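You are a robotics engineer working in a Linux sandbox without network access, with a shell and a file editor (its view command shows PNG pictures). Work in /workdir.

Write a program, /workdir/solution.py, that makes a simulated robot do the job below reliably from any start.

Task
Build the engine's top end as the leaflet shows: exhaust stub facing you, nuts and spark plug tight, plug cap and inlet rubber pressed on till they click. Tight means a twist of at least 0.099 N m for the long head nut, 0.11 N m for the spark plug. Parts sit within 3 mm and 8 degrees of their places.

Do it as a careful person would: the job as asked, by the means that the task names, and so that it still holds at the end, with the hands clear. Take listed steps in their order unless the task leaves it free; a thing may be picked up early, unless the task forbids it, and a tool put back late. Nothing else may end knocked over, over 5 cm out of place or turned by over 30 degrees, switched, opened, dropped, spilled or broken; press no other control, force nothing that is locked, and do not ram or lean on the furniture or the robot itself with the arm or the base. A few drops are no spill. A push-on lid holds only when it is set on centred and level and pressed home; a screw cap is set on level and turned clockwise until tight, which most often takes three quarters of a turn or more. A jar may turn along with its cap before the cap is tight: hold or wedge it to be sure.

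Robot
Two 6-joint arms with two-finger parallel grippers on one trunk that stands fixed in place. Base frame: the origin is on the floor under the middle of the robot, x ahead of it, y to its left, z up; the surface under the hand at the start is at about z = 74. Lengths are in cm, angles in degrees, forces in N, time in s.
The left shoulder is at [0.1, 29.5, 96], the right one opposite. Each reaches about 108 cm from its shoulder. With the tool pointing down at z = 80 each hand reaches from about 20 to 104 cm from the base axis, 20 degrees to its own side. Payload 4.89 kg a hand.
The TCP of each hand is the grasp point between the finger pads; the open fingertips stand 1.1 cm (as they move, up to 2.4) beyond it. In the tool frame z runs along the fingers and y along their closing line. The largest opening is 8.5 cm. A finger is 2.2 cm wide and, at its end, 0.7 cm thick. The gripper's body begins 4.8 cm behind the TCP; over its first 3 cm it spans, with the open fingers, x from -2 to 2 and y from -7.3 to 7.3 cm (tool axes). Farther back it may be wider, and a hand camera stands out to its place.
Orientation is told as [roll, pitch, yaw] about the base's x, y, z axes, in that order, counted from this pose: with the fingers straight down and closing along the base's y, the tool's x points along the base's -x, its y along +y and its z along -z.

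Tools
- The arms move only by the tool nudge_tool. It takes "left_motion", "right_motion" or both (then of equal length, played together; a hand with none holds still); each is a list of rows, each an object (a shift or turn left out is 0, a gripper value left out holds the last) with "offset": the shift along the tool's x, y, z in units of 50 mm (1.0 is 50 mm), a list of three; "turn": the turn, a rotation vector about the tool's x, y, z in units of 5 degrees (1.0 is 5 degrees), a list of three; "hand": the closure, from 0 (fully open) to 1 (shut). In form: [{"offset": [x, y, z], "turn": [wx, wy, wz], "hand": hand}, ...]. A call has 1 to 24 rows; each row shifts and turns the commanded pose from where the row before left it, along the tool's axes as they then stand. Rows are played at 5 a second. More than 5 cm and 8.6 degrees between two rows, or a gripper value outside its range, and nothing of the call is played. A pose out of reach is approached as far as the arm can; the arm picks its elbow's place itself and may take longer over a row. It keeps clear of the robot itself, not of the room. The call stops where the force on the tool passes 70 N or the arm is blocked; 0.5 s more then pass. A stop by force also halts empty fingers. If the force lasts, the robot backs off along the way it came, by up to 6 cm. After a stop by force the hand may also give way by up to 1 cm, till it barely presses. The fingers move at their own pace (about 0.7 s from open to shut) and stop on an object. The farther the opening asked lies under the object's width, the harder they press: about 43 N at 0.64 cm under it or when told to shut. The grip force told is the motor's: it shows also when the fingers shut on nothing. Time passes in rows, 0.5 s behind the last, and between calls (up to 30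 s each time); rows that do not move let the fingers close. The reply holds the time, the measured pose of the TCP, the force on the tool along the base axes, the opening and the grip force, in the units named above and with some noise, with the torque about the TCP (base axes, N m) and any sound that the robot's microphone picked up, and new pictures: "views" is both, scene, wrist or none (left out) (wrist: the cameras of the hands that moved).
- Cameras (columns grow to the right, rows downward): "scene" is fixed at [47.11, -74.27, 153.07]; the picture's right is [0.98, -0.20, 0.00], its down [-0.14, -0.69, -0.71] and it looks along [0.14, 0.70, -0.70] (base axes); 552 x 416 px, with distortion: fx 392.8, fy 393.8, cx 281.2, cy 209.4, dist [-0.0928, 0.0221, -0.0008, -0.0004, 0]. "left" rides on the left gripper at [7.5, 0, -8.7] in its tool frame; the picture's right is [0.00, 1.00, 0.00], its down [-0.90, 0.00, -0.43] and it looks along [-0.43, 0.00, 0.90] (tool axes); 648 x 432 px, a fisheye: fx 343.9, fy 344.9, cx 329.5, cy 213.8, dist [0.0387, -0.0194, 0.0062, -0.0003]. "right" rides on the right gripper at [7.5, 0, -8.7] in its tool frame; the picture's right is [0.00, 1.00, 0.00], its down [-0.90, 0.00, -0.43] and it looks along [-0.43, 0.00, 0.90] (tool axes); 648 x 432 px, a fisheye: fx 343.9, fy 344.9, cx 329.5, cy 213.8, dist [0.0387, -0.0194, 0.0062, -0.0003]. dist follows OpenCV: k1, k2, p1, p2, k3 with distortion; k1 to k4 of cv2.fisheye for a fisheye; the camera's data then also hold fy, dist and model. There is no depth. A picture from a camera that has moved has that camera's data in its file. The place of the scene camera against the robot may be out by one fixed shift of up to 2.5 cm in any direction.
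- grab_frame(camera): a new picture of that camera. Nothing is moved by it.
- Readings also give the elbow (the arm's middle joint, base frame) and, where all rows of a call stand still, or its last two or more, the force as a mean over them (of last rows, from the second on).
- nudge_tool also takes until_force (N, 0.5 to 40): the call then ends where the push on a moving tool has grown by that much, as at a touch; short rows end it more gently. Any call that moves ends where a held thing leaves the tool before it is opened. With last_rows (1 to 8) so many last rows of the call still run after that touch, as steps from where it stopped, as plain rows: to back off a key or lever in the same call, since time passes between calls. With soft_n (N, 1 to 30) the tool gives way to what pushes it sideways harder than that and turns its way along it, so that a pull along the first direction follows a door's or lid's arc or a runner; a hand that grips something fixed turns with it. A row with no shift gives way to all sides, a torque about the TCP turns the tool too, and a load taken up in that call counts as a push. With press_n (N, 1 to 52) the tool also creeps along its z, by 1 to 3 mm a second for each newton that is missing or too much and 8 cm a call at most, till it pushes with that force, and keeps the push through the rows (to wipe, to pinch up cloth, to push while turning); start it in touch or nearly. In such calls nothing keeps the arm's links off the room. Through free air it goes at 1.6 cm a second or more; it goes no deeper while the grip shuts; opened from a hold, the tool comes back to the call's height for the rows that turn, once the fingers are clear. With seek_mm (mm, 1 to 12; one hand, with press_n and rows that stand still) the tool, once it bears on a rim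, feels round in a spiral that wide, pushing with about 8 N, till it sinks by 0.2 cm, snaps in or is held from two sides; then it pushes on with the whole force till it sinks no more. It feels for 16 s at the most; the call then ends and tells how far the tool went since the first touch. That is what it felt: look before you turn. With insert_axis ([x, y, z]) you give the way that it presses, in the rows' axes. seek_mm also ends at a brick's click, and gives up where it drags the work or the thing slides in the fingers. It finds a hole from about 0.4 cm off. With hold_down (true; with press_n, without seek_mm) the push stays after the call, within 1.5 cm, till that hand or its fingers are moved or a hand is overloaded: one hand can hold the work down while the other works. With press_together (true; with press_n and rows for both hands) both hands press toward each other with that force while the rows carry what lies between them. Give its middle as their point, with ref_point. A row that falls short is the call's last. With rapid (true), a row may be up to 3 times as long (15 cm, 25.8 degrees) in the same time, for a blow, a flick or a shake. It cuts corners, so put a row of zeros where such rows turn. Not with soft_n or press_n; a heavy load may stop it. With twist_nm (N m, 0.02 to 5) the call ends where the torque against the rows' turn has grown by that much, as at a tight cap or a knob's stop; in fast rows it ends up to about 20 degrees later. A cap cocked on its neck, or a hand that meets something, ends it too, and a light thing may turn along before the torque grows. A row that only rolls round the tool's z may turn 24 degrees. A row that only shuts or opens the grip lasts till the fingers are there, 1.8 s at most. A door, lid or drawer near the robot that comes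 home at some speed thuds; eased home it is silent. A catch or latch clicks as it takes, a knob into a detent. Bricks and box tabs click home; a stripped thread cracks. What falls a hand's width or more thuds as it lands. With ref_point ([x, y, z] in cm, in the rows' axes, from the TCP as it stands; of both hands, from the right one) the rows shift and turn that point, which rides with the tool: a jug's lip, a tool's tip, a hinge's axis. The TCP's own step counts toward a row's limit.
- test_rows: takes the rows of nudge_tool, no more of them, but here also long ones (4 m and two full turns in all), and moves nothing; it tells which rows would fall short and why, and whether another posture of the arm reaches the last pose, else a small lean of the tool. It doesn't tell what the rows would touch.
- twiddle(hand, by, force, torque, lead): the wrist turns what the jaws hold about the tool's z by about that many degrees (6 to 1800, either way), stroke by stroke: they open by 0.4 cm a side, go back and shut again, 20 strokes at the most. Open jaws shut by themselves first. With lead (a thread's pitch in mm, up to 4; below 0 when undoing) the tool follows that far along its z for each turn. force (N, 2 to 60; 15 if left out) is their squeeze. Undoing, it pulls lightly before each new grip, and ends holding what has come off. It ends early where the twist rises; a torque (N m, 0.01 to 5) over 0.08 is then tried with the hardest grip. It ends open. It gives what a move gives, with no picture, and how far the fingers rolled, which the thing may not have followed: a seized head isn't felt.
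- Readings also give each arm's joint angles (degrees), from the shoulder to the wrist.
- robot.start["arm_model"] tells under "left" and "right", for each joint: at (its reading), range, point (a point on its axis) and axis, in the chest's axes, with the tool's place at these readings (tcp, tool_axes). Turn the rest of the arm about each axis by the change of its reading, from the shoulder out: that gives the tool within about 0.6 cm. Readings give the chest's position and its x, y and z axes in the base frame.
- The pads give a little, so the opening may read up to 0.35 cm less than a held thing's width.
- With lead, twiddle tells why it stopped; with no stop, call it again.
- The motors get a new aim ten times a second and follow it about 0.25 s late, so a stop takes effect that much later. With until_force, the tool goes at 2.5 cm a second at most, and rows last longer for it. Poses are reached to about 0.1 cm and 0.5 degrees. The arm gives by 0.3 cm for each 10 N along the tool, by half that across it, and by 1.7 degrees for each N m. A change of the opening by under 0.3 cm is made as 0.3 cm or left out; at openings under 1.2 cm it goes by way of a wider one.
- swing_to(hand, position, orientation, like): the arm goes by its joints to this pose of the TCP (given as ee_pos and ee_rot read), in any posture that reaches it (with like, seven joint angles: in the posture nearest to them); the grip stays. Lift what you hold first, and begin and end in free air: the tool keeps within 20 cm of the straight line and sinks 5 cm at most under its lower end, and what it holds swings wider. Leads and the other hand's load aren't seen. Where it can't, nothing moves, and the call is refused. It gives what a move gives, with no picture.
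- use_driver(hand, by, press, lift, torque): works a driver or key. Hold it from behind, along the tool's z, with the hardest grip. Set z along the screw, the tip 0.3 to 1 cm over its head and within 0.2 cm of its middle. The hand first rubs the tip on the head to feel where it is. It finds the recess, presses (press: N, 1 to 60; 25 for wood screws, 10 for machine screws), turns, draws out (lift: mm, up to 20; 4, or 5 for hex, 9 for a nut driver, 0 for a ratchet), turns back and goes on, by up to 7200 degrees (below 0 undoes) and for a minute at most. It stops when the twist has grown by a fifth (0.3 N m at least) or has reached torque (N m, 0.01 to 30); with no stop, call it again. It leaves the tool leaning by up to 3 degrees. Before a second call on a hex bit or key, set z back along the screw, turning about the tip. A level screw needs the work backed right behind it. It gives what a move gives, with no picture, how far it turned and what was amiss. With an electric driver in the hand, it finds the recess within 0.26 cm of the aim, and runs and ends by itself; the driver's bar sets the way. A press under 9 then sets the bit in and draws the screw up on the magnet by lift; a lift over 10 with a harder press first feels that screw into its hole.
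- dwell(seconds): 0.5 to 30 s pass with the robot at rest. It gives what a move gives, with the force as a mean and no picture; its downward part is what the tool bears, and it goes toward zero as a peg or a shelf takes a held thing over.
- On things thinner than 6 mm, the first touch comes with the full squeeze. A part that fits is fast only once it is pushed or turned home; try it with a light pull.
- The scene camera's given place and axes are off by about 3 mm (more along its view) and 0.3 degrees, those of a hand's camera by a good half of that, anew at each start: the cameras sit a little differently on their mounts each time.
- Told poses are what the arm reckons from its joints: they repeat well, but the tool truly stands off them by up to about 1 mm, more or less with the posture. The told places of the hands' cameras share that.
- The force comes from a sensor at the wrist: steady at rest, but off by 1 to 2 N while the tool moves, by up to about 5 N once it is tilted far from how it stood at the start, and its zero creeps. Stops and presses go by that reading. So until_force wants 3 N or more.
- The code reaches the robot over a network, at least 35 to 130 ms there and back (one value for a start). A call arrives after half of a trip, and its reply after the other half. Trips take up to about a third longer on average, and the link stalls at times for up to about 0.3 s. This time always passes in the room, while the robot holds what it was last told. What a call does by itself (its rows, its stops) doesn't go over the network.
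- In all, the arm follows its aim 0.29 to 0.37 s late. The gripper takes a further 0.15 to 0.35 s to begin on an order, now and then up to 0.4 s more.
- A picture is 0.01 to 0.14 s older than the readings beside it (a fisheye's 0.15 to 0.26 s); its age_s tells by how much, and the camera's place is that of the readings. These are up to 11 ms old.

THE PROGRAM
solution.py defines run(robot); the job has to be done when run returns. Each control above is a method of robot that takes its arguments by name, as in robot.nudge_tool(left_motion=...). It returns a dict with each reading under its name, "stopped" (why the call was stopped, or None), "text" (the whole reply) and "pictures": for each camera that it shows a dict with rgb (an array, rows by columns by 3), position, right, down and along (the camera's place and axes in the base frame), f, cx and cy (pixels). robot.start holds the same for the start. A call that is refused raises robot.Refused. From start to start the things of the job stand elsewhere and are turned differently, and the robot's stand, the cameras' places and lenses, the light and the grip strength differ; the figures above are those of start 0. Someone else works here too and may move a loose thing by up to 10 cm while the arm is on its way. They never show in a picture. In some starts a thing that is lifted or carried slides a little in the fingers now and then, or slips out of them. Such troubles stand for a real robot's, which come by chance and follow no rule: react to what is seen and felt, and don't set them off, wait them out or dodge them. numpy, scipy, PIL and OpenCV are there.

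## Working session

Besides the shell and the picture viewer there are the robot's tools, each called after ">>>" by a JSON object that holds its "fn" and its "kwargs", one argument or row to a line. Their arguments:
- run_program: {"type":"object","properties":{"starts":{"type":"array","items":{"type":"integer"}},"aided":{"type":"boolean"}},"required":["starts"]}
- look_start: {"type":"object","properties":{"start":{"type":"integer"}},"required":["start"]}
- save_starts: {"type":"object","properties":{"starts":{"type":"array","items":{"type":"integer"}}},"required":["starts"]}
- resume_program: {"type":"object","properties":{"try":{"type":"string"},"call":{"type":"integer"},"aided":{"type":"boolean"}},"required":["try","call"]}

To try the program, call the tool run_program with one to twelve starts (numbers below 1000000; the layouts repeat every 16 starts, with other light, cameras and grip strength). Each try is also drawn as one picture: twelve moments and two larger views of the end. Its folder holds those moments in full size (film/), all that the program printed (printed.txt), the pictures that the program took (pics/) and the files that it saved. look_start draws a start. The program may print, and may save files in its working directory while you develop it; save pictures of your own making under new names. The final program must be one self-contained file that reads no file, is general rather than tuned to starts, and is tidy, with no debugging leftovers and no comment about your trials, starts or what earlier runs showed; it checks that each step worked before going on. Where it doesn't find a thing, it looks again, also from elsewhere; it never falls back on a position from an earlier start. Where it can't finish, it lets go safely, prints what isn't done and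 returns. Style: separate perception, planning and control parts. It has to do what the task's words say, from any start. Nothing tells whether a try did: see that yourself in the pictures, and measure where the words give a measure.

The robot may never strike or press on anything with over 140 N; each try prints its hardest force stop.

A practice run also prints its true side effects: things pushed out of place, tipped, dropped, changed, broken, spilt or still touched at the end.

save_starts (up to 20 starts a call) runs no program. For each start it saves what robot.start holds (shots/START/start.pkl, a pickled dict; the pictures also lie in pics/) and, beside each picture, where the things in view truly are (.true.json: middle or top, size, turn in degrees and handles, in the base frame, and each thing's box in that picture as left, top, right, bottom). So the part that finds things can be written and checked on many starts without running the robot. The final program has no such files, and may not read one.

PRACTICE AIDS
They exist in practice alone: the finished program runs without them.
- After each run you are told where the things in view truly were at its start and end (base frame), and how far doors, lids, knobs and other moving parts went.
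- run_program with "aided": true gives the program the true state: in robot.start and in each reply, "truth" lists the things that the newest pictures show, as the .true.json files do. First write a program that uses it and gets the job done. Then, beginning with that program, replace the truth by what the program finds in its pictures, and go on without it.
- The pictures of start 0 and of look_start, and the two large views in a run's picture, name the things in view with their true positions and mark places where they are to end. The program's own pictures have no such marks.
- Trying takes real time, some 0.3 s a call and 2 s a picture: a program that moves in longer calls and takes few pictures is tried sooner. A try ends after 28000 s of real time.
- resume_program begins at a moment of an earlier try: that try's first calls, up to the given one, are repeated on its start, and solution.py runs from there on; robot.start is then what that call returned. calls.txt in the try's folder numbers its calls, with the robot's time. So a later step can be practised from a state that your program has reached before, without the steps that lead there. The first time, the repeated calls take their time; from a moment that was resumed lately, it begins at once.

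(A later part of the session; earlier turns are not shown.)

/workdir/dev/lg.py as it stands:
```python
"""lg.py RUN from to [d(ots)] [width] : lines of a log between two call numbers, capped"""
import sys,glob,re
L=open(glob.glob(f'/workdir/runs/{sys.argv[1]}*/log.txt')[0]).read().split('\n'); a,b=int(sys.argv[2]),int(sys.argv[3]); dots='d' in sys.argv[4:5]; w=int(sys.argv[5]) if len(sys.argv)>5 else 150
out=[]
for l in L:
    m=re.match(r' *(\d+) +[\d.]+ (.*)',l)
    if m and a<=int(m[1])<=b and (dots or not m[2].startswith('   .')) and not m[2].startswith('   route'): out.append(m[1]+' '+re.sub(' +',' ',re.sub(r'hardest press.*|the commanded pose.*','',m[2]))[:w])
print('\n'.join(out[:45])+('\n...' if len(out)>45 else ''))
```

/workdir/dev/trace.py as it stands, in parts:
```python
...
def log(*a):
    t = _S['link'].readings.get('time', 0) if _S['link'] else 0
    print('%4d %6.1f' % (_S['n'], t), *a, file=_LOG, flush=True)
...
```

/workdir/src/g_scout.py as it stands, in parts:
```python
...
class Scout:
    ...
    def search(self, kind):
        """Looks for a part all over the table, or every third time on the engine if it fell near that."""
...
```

```bash
cd /workdir && python3 dev/lg.py 038_start45 434 475 d 190; echo ....; python3 dev/lg.py 038_start45 475 640 n 170 | grep -v twist
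```

```text
434 ==== head nut (-2.9, 2.9)
434 plan right cost 1.98 lean 10 open 2.9 direct False
435  . r 17 [ 95.1 -13.98 81.12] w 8.53 g 0.0 F [-0.3 1.1 0.8] Tz -0.01 
439  . r 20 [ 94.34 -12.54 82.44] w 8.53 g 0.0 F [-0.2 0.2 0. ] Tz 0.01 
441 detect head nut v[73, 74]: [94.74 -7.48 74.52] c0.70 s0.95 z0.01
441 plan right cost 2.20 lean 10 open 2.3 direct False
441 -- pick [94.74 -7.48 74.52] z0.01
442  . r 8 [94.51 -7.78 82.61] w 2.27 g 0.1 F [-0.5 0.7 -0.6] Tz -0.01 
444 again v75 s0.79/0.95 d[ 0.03 -0.05 0. ]
446  . r 7 {'until_force': 5} [94.57 -7.83 76.71] w 2.27 g 0.0 F [-0.7 0.1 0.5] Tz 0.0 
447  . r 2 [94.57 -7.84 76.86] w 1.35 g 43.8 F [-0.4 0.4 2.5] Tz 0.02 
449 plan right cost 0.37 lean 30 open 2.8 direct True
453  . r 20 {'until_force': 4} [71.36 21.02 76.88] w 1.32 g 44.0 F [-0.2 0.8 1.3] Tz -0.02 stopped in row 20 (right hand): TOUCH
454  . r 2 [71.36 21.02 76.88] w 2.92 g 0.1 F [-0.3 1. 0.5] Tz -0.01 
455 put down [72.83 20.61 74.65] z[-0.84 0.54 0.01] y57
455 plan right cost 0.34 lean 30 open 2.8 direct True
456  . r 6 [69.9 20.12 83.65] w 8.53 g 0.0 F [-0.5 1. 0.1] Tz -0.02 
459  . r 11 [64.96 23.77 80.66] w 8.53 g 0.0 F [-0.4 1.1 0.7] Tz -0.1 
461 detect head nut v[76, 77]: [71.52 21.3 74.65] c0.71 s0.68 z-0.00
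461 plan right cost 0.31 lean 30 open 2.8 direct True
461 -- pick [71.52 21.3 74.65] z-0.00
462  . r 24 [67.89 23.82 81.48] w 2.88 g 0.0 F [-0.8 -0.1 0.7] Tz 0.04 
465 again v78 s0.95/0.68 d[-0.17 0.11 -0. ]
467  . r 7 {'until_force': 5} [70.05 22.19 76.77] w 2.88 g 0.1 F [-0.6 -0.3 1.1] Tz 0.04 
468  . r 2 [70.05 22.19 76.76] w 1.48 g 44.0 F [-0.6 0.1 0.8] Tz 0.02 
472 held v79 s0.82 n149 d[0.07 0.01 0. ] a0.4
....
476 held v80 s0.85 n149 d[-0.02 -0. 0. ] a0.2
476 engine v80 d[0. 0.] at [84.42 3.12]
477 aimed lean 59 err [-0.03 -0.01 0. ]
481 SETBACK the head nut slipped out
483 plan left NONE
490 detect head nut v[81, 82]: 
497 detect head nut v[83, 84]: [95.37 14.32 76.3 ] c0.04 s0.24 z1.00
497 SETBACK the head nut is not where it seemed to be
497 plan right cost 0.28 lean 30 open 2.8 direct True
504 detect head nut v[85, 86]: [ 78.23 -44.51 75.56] c0.62 s0.75 z0.00
504 plan right cost 0.20 lean 30 open 2.8 direct True
504 -- pick [ 78.23 -44.51 75.56] z0.00
508 again v87 s0.88/0.75 d[-0.12 0. -0. ]
515 held v88 s0.77 n150 d[ 0.09 -0. 0. ] a0.3
519 held v89 s0.81 n150 d[-0.01 -0. -0. ] a0.4
519 engine v89 d[-0. -0.] at [84.42 3.12]
523 aimed lean 59 err [ 0.06 -0.09 0.05]
524 lowered [ 0.03 -0.08 23.02]
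526 -- screw
530 engine v90 d[-0.02 -0.03] at [84.41 3.11]
591 tightened True
593 done screw None
593 ==== head nut (2.9, -2.9)
593 plan left cost 0.70 lean 40 open 2.8 direct True
600 detect head nut v[91, 92]: [74.02 -5.31 74.63] c0.72 s0.85 z-0.00
600 plan left cost 0.76 lean 40 open 2.8 direct True
600 -- pick [74.02 -5.31 74.63] z-0.00
604 again v93 s0.90/0.85 d[-0.04 0.01 0. ]
611 held v94 s0.48 n151 d[-0.02 -0.01 0. ] a0.2
613 SETBACK the left arm did not get through (stopped in row 7 (left hand): the held thing left the tool; 
615 plan left cost 0.34 lean 30 open 2.8 direct True
622 detect head nut v[95, 96]: [75.42 -7.03 74.64] c0.77 s0.91 z-0.00; [ 88.43 -21.72 76.3 ] c0.06 s0.33 z1.00; [ 88.13 -20.74 76.3 ] c0.05 s0.27 z1.00
622 plan left cost 0.20 lean 30 open 2.8 direct True
622 -- pick [75.42 -7.03 74.64] z-0.00
625 again v97 s0.88/0.91 d[0.02 0.02 0. ]
633 held v98 s0.89 n149 d[-0.01 -0.01 -0. ] a0.1
637 held v99 s0.90 n149 d[ 0.04 -0. -0. ] a0.9
637 engine v99 d[-0. -0.] at [84.41 3.11]
...
```

```bash
cd /workdir && awk '$1>=1011' runs/038_start45/log.txt | grep -v "  \. \|route" | cut -c1-220 | head -60
```

```text
1011 2121.6 done screw None
1011 2121.6 ==== head nut (-2.9, -2.9)
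1065 2244.0 detect plug cap v[121, 122]: [ 75.55 -14.68  74.97] c0.75 s0.89 z-0.00
1065 2244.0 detect head nut v[121, 122]: 
1065 2244.0 detect spark plug v[121, 122]: [ 84.55 -34.18  75.89] c0.63 s0.81 z-0.00; [78.55  8.36 75.84] c0.10 s0.19 z0.00; [ 81.18 -10.38  75.83] c0.10 s0.17 z-0.00; [96.2  45.19 75.05] c0.09 s0.19 z-0.00; [ 90.79 -11.
1121 2372.9 detect plug cap v[138, 139]: [ 75.62 -14.73  75.02] c0.74 s0.87 z0.00
1121 2372.9 detect head nut v[138, 139]: 
1121 2372.9 detect spark plug v[138, 139]: [ 84.53 -34.19  75.94] c0.59 s0.68 z-0.00; [ 88.52 -10.31  75.83] c0.09 s0.20 z-0.00; [97.03 44.83 75.05] c0.07 s0.24 z0.00; [ 80.79 -10.68  75.83] c0.10 s0.16 z0.00
1180 2508.8 detect plug cap v[155, 156]: [ 75.5  -14.65  75.01] c0.73 s0.69 z-0.00
1180 2508.8 detect head nut v[155, 156]: 
1180 2508.8 detect spark plug v[155, 156]: [ 84.71 -34.24  76.03] c0.63 s0.68 z0.01; [78.46 -9.98 75.82] c0.10 s0.23 z-0.00; [79.53 11.12 75.83] c0.10 s0.17 z0.00; [90.11 -8.52 75.83] c0.09 s0.17 z-0.00; [96.63 44.8  75.
1233 2626.9 detect plug cap v[171, 172]: [ 75.56 -14.67  74.99] c0.75 s0.92 z-0.00
1233 2626.9 detect head nut v[171, 172]: [72.7  47.83 74.65] c0.12 s0.27 z-0.00; [65.64 47.76 74.65] c0.05 s0.30 z-0.00
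1233 2626.9 detect spark plug v[171, 172]: [ 84.57 -34.16  75.9 ] c0.67 s0.78 z-0.00; [96.01 45.02 75.05] c0.09 s0.21 z0.00; [80.21 10.49 75.82] c0.10 s0.18 z-0.00; [ 88.46 -10.19  75.83] c0.10 s0.13 z0.00; [103.91   3.9
1293 2767.0 detect plug cap v[188, 189]: [ 75.68 -14.71  75.08] c0.74 s0.78 z0.00
1293 2767.0 detect head nut v[188, 189]: [95.96 46.64 74.64] c0.06 s0.26 z-0.00
1293 2767.0 detect spark plug v[188, 189]: [ 84.71 -34.29  76.01] c0.58 s0.71 z0.00; [118.43 -22.56  75.05] c0.13 s0.49 z0.00; [96.52 44.79 75.04] c0.09 s0.28 z-0.00; [ 80.7  -11.51  75.83] c0.09 s0.25 z-0.00
1293 2767.0 SETBACK no head nut was found
1293 2767.0 SETBACK no head nut was found
1293 2767.0 SETBACK no head nut was found
1293 2767.0 SETBACK no head nut was found
1293 2767.0 SETBACK no head nut was found
1293 2767.0 SETBACK no head nut was found
1293 2767.0 SETBACK no head nut was found
1293 2767.0 SETBACK no head nut was found
1293 2767.0 SETBACK no head nut was found
1293 2767.0 SETBACK no head nut was found
1293 2767.0 SETBACK no head nut was found
1293 2767.0 SETBACK no head nut was found
1293 2767.0 SETBACK no head nut was found
1293 2767.0 SETBACK no head nut was found
1293 2767.0 SETBACK no head nut was found
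1293 2767.0 SETBACK no head nut was found
1293 2767.0 SETBACK no head nut was found
1293 2767.0 SETBACK no head nut was found
1293 2767.0 SETBACK no head nut was found
1293 2767.0 SETBACK no head nut was found
1293 2767.0 SETBACK no head nut was found
1293 2767.0 SETBACK no head nut was found
1293 2767.0 SETBACK no head nut was found
1293 2767.0 SETBACK no head nut was found
1293 2767.0 SETBACK no head nut was found
```

```bash
cd /workdir && python3 dev/lg.py 038_start45 472 497 d 200; grep -n "^ *\(477\|478\|479\|480\|481\|482\|483\) " runs/038_start45/calls.txt | cut -c1-300; awk '$1>=750 && $1<=1011' runs/038_start45/log.txt | grep -v "  \. \|route\|twist " | cut -c1-170 | head -60
```

```text
472 held v79 s0.82 n149 d[0.07 0.01 0. ] a0.4
476 held v80 s0.85 n149 d[-0.02 -0. 0. ] a0.2
476 engine v80 d[0. 0.] at [84.42 3.12]
477 aimed lean 59 err [-0.03 -0.01 0. ]
478  . r 8 {'until_force': 4} [ 81.54 3.74 100.23] w 1.48 g 43.6 F [-0.4 0.2 -0.3] Tz -0.08 stopped in row 6 (right hand): TOUCH
479  . r 4 {'until_force': 4} [ 81.54 3.74 100.23] w 1.48 g 43.7 F [-0.1 0.3 -0.2] Tz -0.06 stopped in row 4 (right hand): TOUCH
480  . r 4 {'press_n': 8, 'seek_mm': 3} [ 81.32 2.83 100.26] w 0.0 g 35.1 F [ 1.3 -2.5 2.5] Tz -0.09 the right tool went since the first touch: [-0.22, -0.92, 0.04] | stopped in row 4 (right hand): the he
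481 SETBACK the head nut slipped out
482  . r 2 [ 81.55 3.04 100.66] w 2.4 g 0.2 F [-2.2 -0.3 0.1] Tz -0.23 
483 plan left NONE
485  . l 22 [79.95 12.18 82.31] w 8.53 g 0.1 F [-0.1 -0.9 0.7] Tz 0.0 
488  . l 22 [73.84 5.1 81.59] w 8.53 g 0.0 F [ 2.5 0.7 -0.8] Tz -0.07 
490 detect head nut v[81, 82]: 
492  . l 7 [83.12 15.84 86.72] w 8.53 g 0.0 F [-0.9 -0.7 0.6] Tz 0.07 
495  . l 19 [82.14 13.86 88.52] w 8.53 g 0.1 F [ 0.1 -0.5 0.8] Tz -0.02 
497 detect head nut v[83, 84]: [95.37 14.32 76.3 ] c0.04 s0.24 z1.00
497 SETBACK the head nut is not where it seemed to be
497 plan right cost 0.28 lean 30 open 2.8 direct True
477:477 1030.0 s nudge_tool
478:478 1031.8 s nudge_tool
479:479 1033.2 s nudge_tool
480:480 1042.4 s nudge_tool
481:481 1043.4 s nudge_tool
482:482 1046.1 s nudge_tool
483:483 1047.9 s nudge_tool
 750 1682.0 done screw None
 750 1682.0 ==== head nut (2.9, 2.9)
 750 1682.0 plan right cost 1.29 lean 30 open 2.8 direct True
 756 1696.0 detect head nut v[101, 102]: [ 90.17 -34.9   75.45] c0.74 s0.78 z-0.00
 756 1696.0 plan right cost 1.40 lean 30 open 2.8 direct True
 756 1696.0 -- pick [ 90.17 -34.9   75.45] z-0.00
 759 1704.5 again v103 s0.82/0.78 d[ 0.    0.03 -0.  ]
 767 1715.3 held v104 s0.92 n150 d[ 0.02 -0.    0.  ] a0.2
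 771 1726.0 held v105 s0.95 n150 d[ 0.02 -0.   -0.  ] a0.7
 771 1726.0 engine v105 d[0. 0.] at [84.42  3.08]
 775 1731.2 aimed lean 59 err [-0.06  0.03 -0.  ]
 776 1733.6 lowered [ 0.06 -0.04 23.15]
 778 1737.1 -- screw
 782 1749.9 engine v106 d[ 0.08 -0.  ] at [84.44  3.08]
 797 1782.5 tightened False
 820 1814.1 tightened False
 843 1848.1 tightened False
 853 1868.8 tightened False
 879 1910.7 tightened False
 889 1931.6 tightened False
 899 1951.2 tightened False
 922 1983.8 tightened False
 932 2004.0 tightened False
 955 2036.6 tightened False
 978 2068.7 tightened False
1001 2102.7 tightened False
1009 2118.1 tightened True
1011 2121.6 done screw None
1011 2121.6 ==== head nut (-2.9, -2.9)
```

```bash
cd /workdir && cat dev/show.py | head -20; python3 dev/show.py 038_start45 80,89,90,99 0.7; python3 dev/lg.py 038_start45 519 545 d 200; grep -n "NUT\b" src/*.py | cut -c1-220
```

```text
exec(open('/workdir/dev/lib.py').read())
ns=list(map(int,sys.argv[2].split(','))); V=runviews(sys.argv[1],set(ns)); sc=float(sys.argv[3]) if len(sys.argv)>3 else 0.75
crop=tuple(map(int,sys.argv[4].split(','))) if len(sys.argv)>4 else None
ims=[]
for n in ns:
    im=raw(V[n],scale=sc,crop=crop); cv2.putText(im,str(n),(4,16),0,0.55,(0,0,255),2); ims.append(im)
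save(ims,min(len(ims),max(1,1500//ims[0].shape[1])))
519 held v89 s0.81 n150 d[-0.01 -0. -0. ] a0.4
519 engine v89 d[-0. -0.] at [84.42 3.12]
523 aimed lean 59 err [ 0.06 -0.09 0.05]
524  . r 8 {'until_force': 4} [81.57 3.78 99.87] w 1.27 g 43.6 F [-6. -0.3 -2.6] Tz -0.04 stopped in row 7 (right hand): TOUCH
524 lowered [ 0.03 -0.08 23.02]
525  . r 2 [81.56 3.78 99.87] w 2.4 g 0.1 F [-1.2 0.3 1.1] Tz -0.11 
526 -- screw
528  . l 21 [ 81.43 5.93 106.37] w 2.48 g 0.0 F [0.3 0.8 0.5] Tz 0.0 
530 engine v90 d[-0.02 -0.03] at [84.41 3.11]
532  . l 7 {'until_force': 5} [ 81.49 5.94 100.62] w 2.48 g 0.0 F [0. 0.2 1. ] Tz -0.02 
533  . l 2 [ 81.5 5.95 100.62] w 1.45 g 44.3 F [0.8 0.3 0.9] Tz 0.0 
534  . l 16 {'twist_nm': 0.1} [ 81.61 5.9 100.59] w 1.32 g 44.1 F [ 8.2 -3. 1.1] Tz -0.01 
535  . l 6 [ 81.47 5.95 100.5 ] w 2.4 g 0.1 F [0.1 0.2 0.4] Tz -0.01 
537  . l 6 {'twist_nm': 0.1} [ 81.68 5.91 100.6 ] w 1.27 g 44.1 F [ 8.9 -1.6 1.5] Tz 0.01 
538  . l 6 [ 81.52 5.99 100.68] w 2.4 g 0.2 F [0.8 0.4 0.2] Tz -0.02 
540  . l 6 {'twist_nm': 0.1} [ 81.66 5.92 100.59] w 1.27 g 43.7 F [ 8.2 -3.2 0.5] Tz 0.01 
541  . l 7 [ 81.48 5.98 100.65] w 2.4 g 0.0 F [0.8 0.2 0.7] Tz -0.01 
543  . l 6 {'twist_nm': 0.1} [ 81.7 5.93 100.61] w 1.27 g 43.9 F [ 9. -1.9 0.4] Tz 0.0 
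544  . l 6 [ 81.44 5.98 100.6 ] w 2.4 g 0.0 F [0.4 0.8 0.3] Tz -0.02 
src/b_shapes.py:246:NUT = Kind('head nut', tube_shape(hexagon(1.3), 0.4, 2.8, 1), brassy, rectangle(-1.4, 1.4, -0.7, 0.7), 0.7, OBLONG, 60,
src/b_shapes.py:271:                 *(Place(NUT, stud, STUD_TOP, 22.9, 22.4, 0.45) for stud in STUDS),
src/e_plan3_grasp.py:26:           NUT: Handle(1.4, 2.1, 1.1, (0, 15, 30), bare=0.75),
src/e_plan3_grasp.py:121:    if kind in (RUBBER, DOWEL, NUT):
src/e_plan3_grasp.py:360:THREADS = {NUT: Thread(1.3, 1.8, 24.0), PLUG: Thread(2.1, 1.7, 15.0)}
src/g_scout.py:9:         RUBBER: 1, CAP: 1, NUT: 4, PLUG: 1, WASHER: 4, DOWEL: 2}
```

```bash
cd /workdir && ls -t v | head -2; sed -n 240,273p src/b_shapes.py
```

```text
a.png
b.png
BARREL = Kind('barrel', barrel_shape(), bright, rounded_square(8.05, 1), 6.8, SQUARE, 360, 6.8)
HEAD = Kind('head', head_shape(), bright, rounded_square(9.6, 1.2), 1.2, SQUARE, 180, 2.56)
WASHER = Kind('washer', washer_shape(), steely, circle(0.8), 0.2, ROUND, 1, 0.2, hole=0.45, rigour=2)
RUBBER = Kind('inlet rubber', tube_shape(circle(1.8), 1.23, 3.0, -1), dark, circle(1.8), 1.8, ROUND, 1, 3.0, 1.8)
SQUEEZED_RUBBER = tube_shape(circle(1.8), 1.23, 3.0, -1, (1, 0.89))
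DOWEL = Kind('dowel', tube_shape(circle(0.59), 0.425, 1.6, 0), speck, circle(0.7), 0.7, ROUND, 1, 1.6, 0.59)
NUT = Kind('head nut', tube_shape(hexagon(1.3), 0.4, 2.8, 1), brassy, rectangle(-1.4, 1.4, -0.7, 0.7), 0.7, OBLONG, 60,
           2.8, 0.65, (0.5, 0.5, -1))
PLUG = Kind('spark plug', plug_shape(), bright, rectangle(-1.7, 1.7, -0.6, 0.6), 1.1, OBLONG, 60, 5.9, 1.05)
CAP = Kind('plug cap', cap_shape(), scarlet, rectangle(-2.4, 2.4, -1, 1), 1.1, OBLONG, 1, 4.8, 1.03, (1, -0.5, -0.5))


@dataclass(frozen=True, eq=False)
class Place:
    """Where a part belongs on the crankcase. The heights are those of the part's foot."""
    kind: Kind
    spot: tuple
    entry: float     # here it meets what guides it
    release: float   # here it is let go
    seat: float      # here it is home
    slack: float     # this much above `release` it is as good as down


MIDDLE = (0.0, 0.0)
LEAFLET_STEPS = [Place(RUBBER, SPIGOT, SPIGOT_TOP, SPIGOT_FOOT, SPIGOT_FOOT, 0.75),
                 *(Place(DOWEL, stud, STUD_TOP, 14.7, 13.3, 0.5) for stud in DOWEL_STUDS),
                 Place(GREEN, MIDDLE, STUD_TOP, PISTON_TOP + 0.45, DECK, 0.5),
                 Place(BARREL, MIDDLE, STUD_TOP, 13.9, 14.0, 0.5),
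                 Place(COPPER, MIDDLE, STUD_TOP, 21.15, 20.8, 0.3),
                 Place(HEAD, MIDDLE, STUD_TOP, 20.9, 21.0, 0.4),
                 *(Place(WASHER, stud, STUD_TOP, 22.85, 22.2, 0.25) for stud in STUDS),
                 *(Place(NUT, stud, STUD_TOP, 22.9, 22.4, 0.45) for stud in STUDS),
                 Place(PLUG, MIDDLE, 23.56, 22.6, 22.36, 0.65),
                 Place(CAP, MIDDLE, 28.26, 25.0, 25.0, 1.5)]
```

View /workdir/v/a.png

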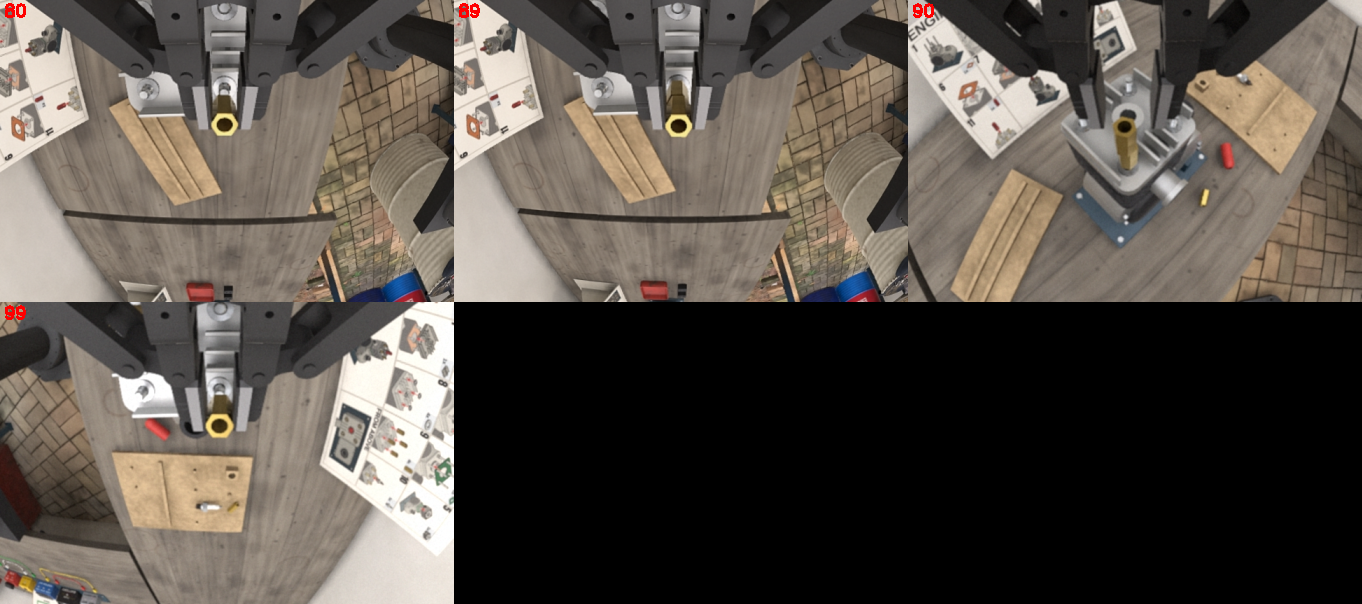

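```bash
cd /workdir && grep -n "STUD_TOP =\|STUD_TOP,.*=\|HOVER =" src/*.py | head; cat dev/sec.py | head -30; python3 - <<'E'
import glob,re,numpy as np
H={}
for f in sorted(glob.glob('runs/03[0-9]_*/log.txt')):
    kind=None
    for l in open(f):
        m=re.search(r'==== (.*) \(',l)
        if m: kind=m[1]
        m=re.search(r'lowered \[\s*(\S+)\s+(\S+)\s+(\S+?)\s*\]',l)
        if m: H.setdefault(kind,[]).append(float(m[3]))
for k,v in H.items(): print(k,len(v),np.round(np.percentile(v,[0,5,25,50,75,95,100]),2))
E
grep -c "seek_mm': 3" runs/038*/log.txt
```

```text
src/b_shapes.py:59:STUD_TOP, DECK, PISTON_TOP = 23.67, 13.8, 18.65
src/b_shapes.py:83:                   Prism(circle(0.37, *stud, 16), STUD_TOP - 0.35, STUD_TOP, taper=0.81, edges='ts')]
src/e_plan3_grasp.py:188:HOVER = 2.0
"""sec.py KIND runprefix... : the lowering of a kind in each run, in short"""
import sys,glob,re
for pre in sys.argv[2:]:
  for d in sorted(glob.glob(f'/workdir/runs/{pre}*')):
    try: L=open(d+'/log.txt').read().split('\n')
    except: continue
    on=False; aimed=False; o=[]
    for l in L:
        if '====' in l: on=sys.argv[1] in l
        if not on: continue
        if 'aimed' in l: aimed=True; o.append('|A'+re.search(r'lean (\d+)',l)[1]+' '+re.sub(r'\s+',',',re.search(r'err \[\s*(.*?)\s*\]',l)[1]))
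        elif aimed and 'seek_mm' in l:
            m=re.search(r'first touch: (\[.*?\])',l); o.append('S'+(m[1].replace(' ','') if m else '?'))
        elif aimed and 'lowered' in l: aimed=False; o.append('ok'+re.sub(r'\s+',',',re.search(r'\[\s*(.*?)\s*\]',l)[1]))
        elif aimed and 'SETBACK' in l: aimed=False; o.append('FAIL')
    print(d.split('/')[-1],' '.join(o)[:230])
inlet rubber 24 [12.29 12.32 12.36 12.4  12.44 12.49 12.67]
dowel 48 [13.63 13.82 14.62 14.68 14.73 14.76 14.83]
green gasket 23 [18.99 19.01 19.08 19.1  19.13 19.17 19.18]
barrel 23 [13.87 13.91 13.96 13.98 14.06 14.17 14.18]
copper gasket 23 [21.08 21.13 21.16 21.18 21.21 21.25 21.26]
head 23 [20.8  20.84 20.96 20.98 21.01 21.05 21.06]
washer 92 [22.2  22.55 22.83 22.87 22.9  22.96 23.  ]
head nut 91 [23.02 23.08 23.14 23.2  23.23 23.27 23.33]
spark plug 22 [22.79 22.81 22.86 22.91 22.97 23.02 23.09]
plug cap 22 [25.15 25.15 25.17 25.18 25.21 25.28 25.37]
runs/038_start33/log.txt:5
runs/038_start34/log.txt:5
runs/038_start36/log.txt:3
runs/038_start37/log.txt:4
runs/038_start40/log.txt:1
runs/038_start41/log.txt:6
runs/038_start44/log.txt:2
runs/038_start45/log.txt:3
runs/038_start48/log.txt:2
runs/038_start50/log.txt:0
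runs/038_start51/log.txt:3
runs/038_start54/log.txt:4
```

```bash
cd /workdir && cat src/g_scout.py
```

```text
# ======================================================================================
# Control: taking the pictures that perception needs
# ======================================================================================

TABLE = 74.0
STOCK = {ENGINE: 1, LEAFLET: 1, BOARD: 1, RACK: 1, BARREL: 1, HEAD: 1, GREEN: 1, COPPER: 1,
         RUBBER: 1, CAP: 1, NUT: 4, PLUG: 1, WASHER: 4, DOWEL: 2}


class Scout:
    """Looks for things with the hand cameras and keeps the world up to date."""

    AREA = (-34, -68), (34, 52)
    OUTLOOKS = {'left': [((-16, 0), (-26, 4)), ((14, 4), (8, 14)), ((6, 26), (0, 30)), ((-16, 26), (-24, 28))],
                'right': [((-16, -16), (-24, -18)), ((14, -10), (8, -20)), ((8, -40), (0, -42)), ((-16, -40), (-24, -42))]}

    def __init__(self, crew):
        self.crew, self.world = crew, crew.world
        self.guesses, self.blanks = [], []
        self.surveys = 0
        self.searches = {}  # for each kind, how often it has been searched for since it last fell

    def view_from(self, arm, target, eyes, costs, floor=None):
        planner = self.crew.planner(arm, [FULL_OPENING], self.world.things, floor)
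        tools = vantages(planner, arm.mount, arm.joints, target, eyes, costs, self.world.relief())
        self.crew.travel(arm, tools, FULL_OPENING, floor)
        return arm.look()

    def close_views(self, arm, target, distance, taken=()):
        """Two views of a point from different sides."""
        views = []
        for _ in range(2):
            views.append(self.view_from(arm, target, *close_eyes(target, distance, [*taken, *views])))
        return views

    def overviews(self, middle):
        """Views from high up that cover the table round `middle`; each survey takes them from other places."""
        aside = 9 * min(self.surveys, 1) * level(130 * self.surveys)
        offsets = lattice(15, 5, (-3, 0, 4))
        floor = None if self.world.loose(ENGINE) else self.world.table + 27.5
        self.surveys += 1
        views = []
        for arm in self.crew.arms:
            for target, eye in self.OUTLOOKS[arm.side]:
                with contextlib.suppress(Setback):
                    views.append((arm, self.view_from(arm, middle + (*target, 0), middle + (*eye, 40) + aside + offsets,
                                                      np.linalg.norm(offsets, axis=1) / 12, floor)))
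        return views

    def comb(self, point):
        """Closer views that cover the table round a point."""
        offsets, views = lattice(12, 4, (0, 4, 8)), []
        for target in (*point[:2], self.world.table) + lattice(16, 16) @ turn(Z, 30 * self.surveys)[:3, :3]:
            if self.world.inland(target) > 0:
                with contextlib.suppress(Setback):
                    eyes = target + 26 * Z + offsets
                    views.append(self.view_from(self.crew.nearest(point), target, eyes, np.linalg.norm(offsets, axis=1) / 10))
        return views

    def begin(self):
        """Measures the cameras' seats and finds the crankcase, and then all else."""
        views = [(arm, arm.look()) for arm in self.crew.arms]
        middle = np.r_[np.mean([arm.kinematics.points[0][:2] for arm in self.crew.arms], 0) + (68, 0), self.world.table]
        engines = detect(ENGINE, Mosaic([view for _, view in views], middle[:2] - 33, middle[:2] + 33, self.world.table), self.world, 1)
        if engines and engines[0].belief > 0.05:
            middle = engines[0].pose[:3, 3]
        for _ in range(3):
            views += self.overviews(middle)
            for arm in self.crew.arms:
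                own = [view for bearer, view in views if bearer is arm]
                arm.mount = measure_mount([view for view in own if view.width > FULL_OPENING - 0.2] or own)
                for view in own:
                    view.seat(arm.mount)
            self.take_stock([view for _, view in views], middle, STOCK)
            if self.world.loose(ENGINE):
                return
        raise Setback('the crankcase was not found')

    def take_stock(self, views, middle, kinds):
        """Finds anew the loose things of these kinds; the less likely finds are kept as guesses."""
        world = self.world
        world.things = [thing for thing in world.things if thing.fitted or thing.kind not in kinds]
        self.guesses = [thing for thing in self.guesses if thing.kind not in kinds]
        mosaic = Mosaic(views, *(middle[:2] + self.AREA), world.table)
        world.outline = mosaic.table_outline(world.table)
        for kind in kinds:
            wanted = STOCK[kind] - sum(thing.kind is kind for thing in world.things)
            found = detect(kind, mosaic, world, wanted + (4 if kind.little else 1)) if wanted > 0 else []
            self.doubt(found)
            for thing in found:
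                if not kind.height:
                    thing.pose = upright((*thing.pose[:2, 3], world.table), heading(thing.pose[:3, 0]))
            found = sorted((thing for thing in found if thing.belief > 0.04), key=lambda thing: -thing.belief)
            world.things += found[:wanted]
            self.guesses += found[wanted:]

    def note_lost(self, kind, point):
        """Expects a part that has fallen from this point on the floor below it."""
        self.world.things.append(Thing(kind, pose((*point[:2], self.world.floor(point)))))
        self.world.falls[kind], self.searches[kind] = point, 0
        self.guesses = [thing for thing in self.guesses if thing.kind is not kind]

    def give_up(self, thing):
        """Forgets a find that has come to nothing."""
        self.world.things = [other for other in self.world.things if other is not thing]
        self.blanks.append((thing.kind, thing.middle))

    def doubt(self, finds):
        """Thinks less of finds at spots where others have come to nothing."""
        for thing in finds:
            thing.contrast *= 0.4 ** sum(kind is thing.kind and flat_distance(spot, thing.middle) < 1.2 for kind, spot in self.blanks)

    def search_engine(self, kind):
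        """Looks whether a part has stayed on top of the engine; gives it or None."""
        top = apply(self.world.engine, (0, 0, max(self.world.ledges)))
        views = self.close_views(self.crew.nearest(top), top, 22)
        thing = detect_aloft(kind, views + self.close_views(self.crew.nearest(top), top, 22, views), self.world)
        if thing:
            self.world.things.append(thing)
        return thing

    def search(self, kind):
        """Looks for a part all over the table, or every third time on the engine if it fell near that."""
        middle, count = self.world.engine[:3, 3], self.searches.get(kind, 0)
        point = self.world.falls.get(kind, middle)
        self.searches[kind] = count + 1
        if count % 3 == 1 and flat_distance(point, middle) < 14:
            self.search_engine(kind)
        else:
            views = [view for _, view in self.overviews(middle)] + self.comb(middle if count % 3 else point)
            self.take_stock(views, middle, [kind for kind in STOCK if kind.height])

    def likeliest(self, kind):
        """The loose thing that is most likely of this kind; searches if none is known."""
        while not self.world.loose(kind):
            guesses = [thing for thing in self.guesses if thing.kind is kind]
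            if guesses:
                self.guesses.remove(guesses[0])
                self.world.things.append(guesses[0])
            elif self.searches.get(kind, 0) < 5:
                self.search(kind)
            else:
                raise Setback(f'no {kind.name} was found')
        return max(self.world.loose(kind), key=lambda thing: thing.belief)

    def close_up(self, arm, thing):
        """Looks closely at a thing, or for it nearby if it has been moved; gives it as it is now."""
        world, views = self.world, []
        if thing.middle[2] > world.table + 10:
            world.things.remove(thing)
            thing = self.search_engine(thing.kind)
            if thing:
                return thing
            raise Setback('the part is no longer on the engine')
        for _ in range(7):
            views += self.close_views(arm, thing.middle, (19 if thing.small else 25) + 3 * len(views), views)
            world.things.remove(thing)
            finds = detect(thing.kind, Mosaic(views, thing.middle[:2] - 17, thing.middle[:2] + 17, world.table), world, 3, thing.middle)
            self.doubt(other for other in finds if flat_distance(other.middle, thing.middle) >= 2.5)
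            found = min(filter(is_sure, finds), default=None,
                        key=lambda other: flat_distance(other.middle, thing.middle) - 30 * other.belief)
            if found and flat_distance(found.middle, thing.middle) < 2.5:
                world.things.append(found)
                return found
            if len(views) > 2:
                self.give_up(thing)
                if not found:
                    break
                thing, views = found, []
            world.things.append(thing)
        raise Setback(f'the {thing.kind.name} is not where it seemed to be')
```

```bash
cd /workdir && cat src/d_find.py | sed -n 1,330p
```

```text
# ======================================================================================
# Perception: finding the things of the job
# ======================================================================================

def measure_mount(views):
    """The camera's pose in the tool frame, from pictures that show the fully open fingers."""
    fitter = EdgeFitter(open_pad_edges(), views, riding=True, hand=False)
    rough = fitter.search([np.eye(4)], lattice(0.5, 0.05, (-0.4, -0.2, 0, 0.2, 0.4)), 1.0)[0][1]
    fit = fitter.refine(rough, (0.3, 0.3, 0.3, 0.15, 0.15, 0.15), (3, 2, 2, 1.5), about=CAMERA_MOUNT[:3, 3])
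    return inverse(fit.pose) @ inverse(views[0].tool) @ views[0].camera


@dataclass(eq=False)
class Thing:
    kind: Kind
    pose: np.ndarray
    contrast: float = 1.0  # how its colour stands out
    support: float = 1.0   # the share of its edges that were seen
    fitted: bool = False

    @property
    def belief(self):
        return self.contrast * self.support ** self.kind.rigour

    @property
    def small(self):
        """Whether it is light enough to give way to a finger."""
        return self.kind.little and not self.fitted

    @property
    def middle(self):
        return apply(self.pose, (0, 0, self.kind.height / 2))


class World:
    """What is known of the table and the things on it."""

    def __init__(self, table):
        self.table, self.outline, self.things = table, None, []
        self.falls = {}  # for each kind, from where a part of it last fell

    def inland(self, spot):
        """How far a spot lies within the table's outline."""
        return np.inf if self.outline is None else cv2.pointPolygonTest(self.outline, (float(spot[0]), float(spot[1])), True)

    @property
    def engine(self):
        return self.loose(ENGINE)[0].pose

    @property
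    def ledges(self):
        """The heights above the table at which a part may stay on the engine, as far as that is built."""
        kinds = [thing.kind for thing in self.things if thing.fitted]
        return (22.2, 22.85, 23.55) if HEAD in kinds else (20.8, 21.3) if BARREL in kinds else (DECK, PISTON_TOP)

    def loose(self, kind):
        return [thing for thing in self.things if thing.kind is kind and not thing.fitted]

    def placed(self, without=()):
        return [(thing.kind.shape, thing.pose) for thing in self.things if thing not in without]

    def relief(self, without=()):
        """All that may hide a thing which lies on the table or on a slab."""
        return [(thing.kind.shape.relief if thing.kind in (ENGINE, BOARD, RACK) else thing.kind.shape, thing.pose)
                for thing in self.things if thing not in without]

    def floor(self, spots):
        """The height of the table, or of the slab on it, at these spots (x, y)."""
        spots = np.asarray(spots, float)[..., :2]
        heights = np.full(spots.shape[:-1], self.table)
        for thing in self.things:
            if thing.kind in (ENGINE, BOARD, RACK):
                local = (spots - thing.pose[:2, 3]) @ thing.pose[:2, :2]
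                on = np.all((local > thing.kind.patch.min(0)) & (local < thing.kind.patch.max(0)), -1)
                heights = np.where(on, self.table + thing.kind.patch_height, heights)
        return heights


class Mosaic:
    """Views laid onto a level grid, in which patches of a kind's colour are looked for."""

    STEP = 0.25

    def __init__(self, views, low, high, table):
        self.views = views
        self.grid = np.stack(np.meshgrid(*(np.arange(a, b, self.STEP) for a, b in zip(low, high)), indexing='ij'), -1)
        self.hands = [view.covered_by([(hand_shape(view.width), view.tool)]) for view in views]
        around = pose(np.r_[np.add(low, high) / 2, table])
        self.shades = []
        for view, hand in zip(views, self.hands):
            uv = view.project(apply(around, lattice(45, 1.5)))
            uv = uv[view.inside(uv) & (sample(hand, uv) == 0)]
            self.shades.append(view.shades(np.r_[uv, [view.centre]]))

    def layer(self, cue, heights, hiders):
        """The cue's mean over the views at these heights, and how well each cell is seen (0 to 1)."""
        points = np.dstack([self.grid, np.broadcast_to(heights, self.grid.shape[:2])])
        total, seen = 0.0, 1e-6
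        for view, hand, shades in zip(self.views, self.hands, self.shades):
            clear = 1 - cv2.dilate(hand | view.covered_by(hiders), np.ones((3, 3))).astype(np.float32)
            uv = view.project(points)
            weight = sample(clear, uv) * view.inside(uv) * (2000 / np.sum((points - view.eye) ** 2, -1)) ** 1.5
            total = total + weight * sample(cue(*shades.transpose(2, 0, 1)).astype(np.float32), uv)
            seen = seen + weight
        return (total / seen).astype(np.float32), (seen / (seen + 0.3)).astype(np.float32)

    def table_outline(self, table):
        """The rectangle round the largest plain area."""
        plain = ndimage.binary_opening(self.layer(greyish, table, [])[0] > 0.55, np.ones((9, 9)))
        labels, count = ndimage.label(plain)
        if count:
            cells = self.grid[labels == 1 + np.argmax(np.bincount(labels.flat)[1:])]
            return cv2.boxPoints(cv2.minAreaRect(cells.astype(np.float32)))
        return None

    def patches(self, kind, heights, hiders):
        """Where the kind's patch stands out most from its surroundings, as (contrast, x, y, yaw)."""
        layer, seen = self.layer(kind.cue, heights + kind.patch_height, hiders)
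        size = np.linalg.norm(kind.patch, axis=1).max()
        moat = round(0.45 * kind.radius / self.STEP)
        rim = moat + int(np.clip(0.6 * size, 0.75, 1.75) / self.STEP)
        half = int(size / self.STEP) + rim + 1
        cells = np.mgrid[-half:half + 1, -half:half + 1]
        bearings, solid = np.degrees(np.arctan2(*cells)), np.hypot(*cells) * self.STEP >= kind.hole
        bands = [np.abs(wrap(bearings - a, 180)) < 23 for a in (0, 45, 90, 135)] if kind.yaws is ROUND else [1]

        def mean(kernel, slack):
            kernel = kernel / kernel.sum()
            return cv2.filter2D(layer * seen, -1, kernel) / (cv2.filter2D(seen, -1, kernel) + slack)
        contrasts = []
        for yaw in kind.yaws:
            corners = kind.patch @ turn(Z, yaw)[:2, :2].T / self.STEP + half
            inside = cv2.fillConvexPoly(np.zeros(bearings.shape, np.float32), np.round(8 * corners[:, ::-1]).astype(np.int32), 1, shift=3)
            away = ndimage.distance_transform_edt(1 - inside)
            around = ((away > moat + 0.2) & (away < rim + 0.2)).astype(np.float32)
            contrasts.append(mean(inside * solid, 0.15) - np.max([mean(around * band, 0.01) for band in bands], 0))
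        best, turned = np.max(contrasts, 0), np.take(kind.yaws, np.argmax(contrasts, 0))
        tops = (best == ndimage.maximum_filter(best, int(max(size, 1.2) / self.STEP) * 2 - 1)) & (best > 0.04)
        return list(zip(best[tops], *self.grid[tops].T, turned[tops]))


def rests(kind, world, x, y, yaw):
    """For each way in which a thing may rest on a level floor, its poses with its patch at x, y and turned by yaw."""
    floor = float(world.floor((x, y)))
    if not kind.radius:
        heights = [world.table] if kind.height == 0 else [floor] + [world.table + RAIL_TOP] * kind.flat
        alike = range(0, int(kind.period), 360 if kind.yaws is FACING else kind.yaws.stop)
        return [[upright((x, y, z), yaw + a) for z in heights for a in alike]]
    turns = range(0, 180, 20) if kind.yaws is ROUND else (-12, 0, 12)
    ends = (0, 180) if kind in (PLUG, CAP) else (0,)
    on_side = [upright((x, y, floor), yaw + a + end) @ lying(kind.height, kind.radius) for a in turns for end in ends]
    on_end = [upright((x, y, floor), a) for a in np.arange(0, kind.period, 20)]
    return [on_side] if kind is PLUG else [on_side, on_end]


def views_of(point, views, hiders, most):
    """The nearest views that show a point."""
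    def shows(view):
        spot = np.array([point])
        return view.inside(view.project(spot), 15)[0] and not view.behind_hand(spot)[0] and not hidden_by(hiders, spot, view.eye)[0]
    return sorted(filter(shows, views), key=lambda view: np.linalg.norm(view.eye - point))[:most]


def pixel_size(fitter, place):
    return np.mean([np.linalg.norm(view.eye - place[:3, 3]) / view.focal[0] for view in fitter.views])


def best_fit(fitter, starts, reach, freedom, shiny=False):
    """The best fit that grows from any of the starting poses, each of which may be off by `reach`.

    The highlight on a shiny thing looks like an edge at first, so more finds are followed up, and the poses beside them too.
    """
    pixel = pixel_size(fitter, starts[0])
    blur = 1.5 if reach < 20 * pixel else 3.0
    rough = fitter.search(starts, lattice(reach, max(1.4 * blur * pixel, reach / 14)), blur, keep=9 if shiny else 3)
    fits = sorted((fitter.refine(place, freedom) for score, place in rough if shiny or score >= 0.8 * rough[0][0]),
                  key=lambda fit: -fit.support)
    if shiny and fits[0].support < 0.8:
        fits += [fitter.refine(moved(fit.pose, offset), freedom, (3, 2, 2, 1.5)) for fit in fits[:3] for offset in lattice(0.3, 0.3)]
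    return max(fits, key=lambda fit: fit.support)


def tumbles(kind, step=20):
    """Poses that cover all the ways in which a part may lie, with its middle over the origin and its lowest point level with it."""
    slants = range(0, 181 if kind in (BARREL, HEAD, PLUG, CAP) else 91, step)
    poses = [turn(level(bearing), slant) @ turn(Z, yaw) @ shift(z=-kind.height / 2) for slant in slants
             for bearing in np.linspace(0, 360, round(360 / step * math.sin(math.radians(slant))) + 1, endpoint=False)
             for yaw in np.arange(0, 1 if kind.radius else kind.period, 18)]
    return [shift(z=-apply(place, kind.shape.corners)[:, 2].min()) @ place for place in poses]


def wobbles(kind, place, degrees):
    """A pose, and the same turned both ways about each of the part's axes."""
    middle = place @ shift(z=kind.height / 2)
    return [place] + [middle @ turn(axis, a) @ shift(z=-kind.height / 2) for axis in (X, Y, Z) for a in (-degrees, degrees)]


def free_fit(fitter, starts):
    """The best fit that grows from these poses with no way of resting assumed; one that shows few edges counts less."""
    fits = [fitter.refine(place, (0.5, 0.5, 0.5, 8, 8, 8)) for place in starts]
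    return max((replace(fit, support=fit.support * min(1, fit.count / (0.4 * len(fitter.shape.points)))) for fit in fits),
               key=lambda fit: fit.support)


def fit_tumbled(kind, views, hiders, spot, reach, floors):
    """Fits a part that lies at any slant within `reach` of a spot (x, y), with its lowest point near one of these heights."""
    fitter, centre = EdgeFitter(kind.shape, views, kind.tint, hiders), shift(*spot, floors[0])
    pixel, step = pixel_size(fitter, centre), max(np.linalg.norm(np.ptp(kind.shape.box, axis=0)) / 13, 0.3)
    found = EdgeFitter(kind.shape, views, kind.tint).search(
        [centre @ tumble for tumble in tumbles(kind)], lattice(reach, step, np.subtract(floors, floors[0])), round(step / pixel / 1.5), 12)
    for share, keep in ((0.5, 8), (0.35, 5), (0.2, 3)):
        starts = [wobble for _, place in found for wobble in wobbles(kind, place, 18 * share)]
        found = fitter.search(starts, share * step * lattice(1, 1, (-1, 0, 1)), max(1, round(share * step / pixel / 1.3)), keep)
    starts = [place @ turn(Z, a) for _, place in found for a in ((0, 20, 40) if kind.period == 60 else (0,))]
    return free_fit(fitter, starts)


def fit_propped(fitter, kind, place, table):
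    """Fits a large part near a level pose, as if one of its sides rested on a slab."""
    starts = [turn(level(bearing), slant) @ pose(axes=place[:3, :3]) @ turn(Z, yaw) @ shift(z=-kind.patch_height)
              for slant in (6, 13) for bearing in range(0, 360, 45) for yaw in range(0, int(kind.period), 90)]
    starts = [shift(*place[:2, 3], table - apply(start, kind.shape.corners)[:, 2].min()) @ start for start in starts]
    return free_fit(fitter, [start for _, start in fitter.search(starts, lattice(0.9, 0.3, (0, 0.45, 0.9)), 2.0, keep=8)])


def fit_loose(kind, views, world, spot, reach, hiders, leaning):
    """Fits a thing that rests near spot (x, y, yaw): on a level floor, or `leaning` if that suits the pictures far better."""
    fitter = EdgeFitter(kind.shape, views, kind.tint, hiders)
    best = max((best_fit(fitter, starts, reach, (0.5, 0.5, 0.03, 0.3, 0.3, 8), kind is DOWEL) for starts in rests(kind, world, *spot)),
               key=lambda fit: fit.support)
    if not leaning or best.support > (0.85 if kind.radius else 0.65):
        return best
    fits = [] if kind.little else [fit_propped(fitter, kind, best.pose, world.table)]
    if not fits or fits[0].support < 0.6:
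        floors = world.table + np.arange(0, RAIL_TOP + 0.1, 0.42 if kind.little else 0.85)
        fits.append(fit_tumbled(kind, views, hiders, spot[:2], 1.5 if kind.little else 4, floors))
    return max([best] + [fit for fit in fits if fit.support > max(best.support + 0.1, 0.68 if kind.little else 0.5)
                         and apply(fit.pose, kind.shape.corners)[:, 2].min() > world.table - 0.4], key=lambda fit: fit.support)


def is_apart(thing, placed):
    """Whether a part keeps out of these (shape, pose) pairs, as a real one must."""
    points = apply(thing.pose, thing.kind.shape.points[::3])
    return not thing.kind.height or all(np.mean(shape.distance(apply(inverse(place), points), 1) < -0.2) < 0.12 for shape, place in placed)


def detect(kind, mosaic, world, most, near=None):
    """Things that may be of this kind and are not known yet, the likeliest first. Close views give a point to look `near`."""
    slabs = world.loose(BOARD) + world.loose(RACK)
    hiders = world.relief(slabs if kind.height < 0.5 else [])
    layers = [(world.floor(mosaic.grid) if kind.little else world.table, hiders)]
    if kind.flat or kind.little and kind in world.falls:
        layers.append((world.table + RAIL_TOP, world.relief(slabs + world.loose(HEAD) * (kind in world.falls))))
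    patches = [patch for layer in layers for patch in mosaic.patches(kind, *layer) if kind is LEAFLET or world.inland(patch[1:3]) > 0]
    patches.sort(key=lambda patch: -patch[0] * (1 if near is None else 1 + 5 / (1 + flat_distance(patch[1:3], near) ** 2 / 4)))
    things = []
    for contrast, x, y, yaw in patches[:most * len(layers)]:
        point = x, y, world.floor((x, y)) + kind.patch_height + 0.3
        views = views_of(point, mosaic.views, layers[-1][1] if kind.little else [], 4)
        if views:
            leaning = near is not None and len(views) > 1 and (contrast > 0.12 or not kind.little)
            fit = fit_loose(kind, views, world, (x, y, yaw), {ENGINE: 5, LEAFLET: 8, DOWEL: 0.7}.get(kind, 1.2), hiders, leaning)
            thing = Thing(kind, fit.pose, contrast, fit.support)
            if is_apart(thing, hiders):
                things.append(thing)
                if near is not None and is_sure(thing) and flat_distance(thing.middle, near) < 1:
                    break
    things.sort(key=lambda thing: -thing.belief)
    return [thing for i, thing in enumerate(things) if all(flat_distance(thing.middle, better.middle) > 1 for better in things[:i])]


def detect_aloft(kind, views, world):
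    """The part of this kind that has stayed on top of the engine, or None."""
    floors = world.table + (np.array(world.ledges) if kind.little else np.arange(min(world.ledges), STUD_TOP + 1))
    fits = [fit_tumbled(kind, views, world.placed(), spot[:2], 2.0, floors) for spot in apply(world.engine, lattice(3.6, 3.6))]
    things = [Thing(kind, fit.pose, 0.5, fit.support) for fit in fits if fit.support > 0.6]
    return max((thing for thing in things if is_apart(thing, world.placed())), key=lambda thing: thing.support, default=None)


def is_sure(thing):
    """Whether a find from close views can be trusted."""
    return thing.support > 0.45 and (thing.belief > 0.1 or not thing.small) or thing.support > 0.6 and thing.belief > 0.05


def fit_again(thing, view, world):
    """The fit of a known thing that is seen from a new place, near where it was."""
    fitter = EdgeFitter(thing.kind.shape, [view], thing.kind.tint, world.relief([thing]))
    return best_fit(fitter, [thing.pose], 0.4, (0.2, 0.2, 0.005, 0.1, 0.1, 1), thing.kind is DOWEL)


def fit_held(kind, view, hold):
    """The fit of a held part in the tool frame: near `hold`, unless the picture plainly shows that it has slid."""
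    fitter = EdgeFitter(SQUEEZED_RUBBER if kind is RUBBER else kind.shape, [view], kind.tint, riding=True)
    if kind is RUBBER:
        hold = hold @ turn(Z, heading(hold[1]) - 90)
    holds = [hold @ turn(Z, a) for a in ((0, 15, 30, 45) if kind.period == 60 else (0,))]
    holds.append(fitter.search(holds, np.outer(np.linspace(-0.25, 0.25, 11), X), 1.0)[0][1])
    steady = max((fitter.refine(place, (0.15, 0.03, 0.01, 0.5, 1, 0.5), (3, 2, 2, 1.5)) for place in holds),
                 key=lambda fit: fit.support - 0.3 * gap(fit.pose, hold)[0])
    if steady.support > 0.65:
        return steady
    pads, down = shift(z=fingertip(view.width) - 0.5), -view.tool[2, :3] * [1, 0, 1]
    starts = [pads @ turn(Y, tip) @ inverse(pads) @ moved(steady.pose, sag * down) @ turn(Z, spin) for tip in range(-24, 25, 4)
              for sag in (0, 0.25, 0.5, 0.8, 1.1) for spin in (range(-15, 16, 3) if kind is HEAD else [0])]
    rough = fitter.search(starts, lattice(0.2, 0.05)[:, [0, 2, 1]], 1.0, keep=5)
    slid = max((fitter.refine(place, (0.2, 0.03, 0.2, 1, 4, 1), (3, 2, 2, 1.5)) for _, place in rough), key=lambda fit: fit.support)
    return slid if slid.support > steady.support + 0.3 and slid.count > 0.8 * steady.count else steady


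def sight_engine(view, world, hiders=()):
    """How the crankcase seems moved in a new view, as far as that shows enough of it. The world follows by a part of that."""
    body = [thing for thing in world.things if thing.kind is ENGINE or thing.fitted]
    large = [thing for thing in body if thing.kind in (ENGINE, BARREL, HEAD)]
    shape = Assembly([(thing.kind.shape, inverse(world.engine) @ thing.pose) for thing in large])
    fitter = EdgeFitter(shape, [view], others=world.placed(large) + list(hiders))
    fit = best_fit(fitter, [world.engine], 0.4, (0.3, 0.3, 0.01, 0.03, 0.03, 0.3))
    trust = ramp(fit.count - 600 * gap(fit.pose, world.engine)[0], 100, 300)
    seen, learnt = (blend(world.engine, fit.pose, share * trust) @ inverse(world.engine) for share in (1, 0.35))
    for thing in body:
        thing.pose = learnt @ thing.pose
    return seen
```

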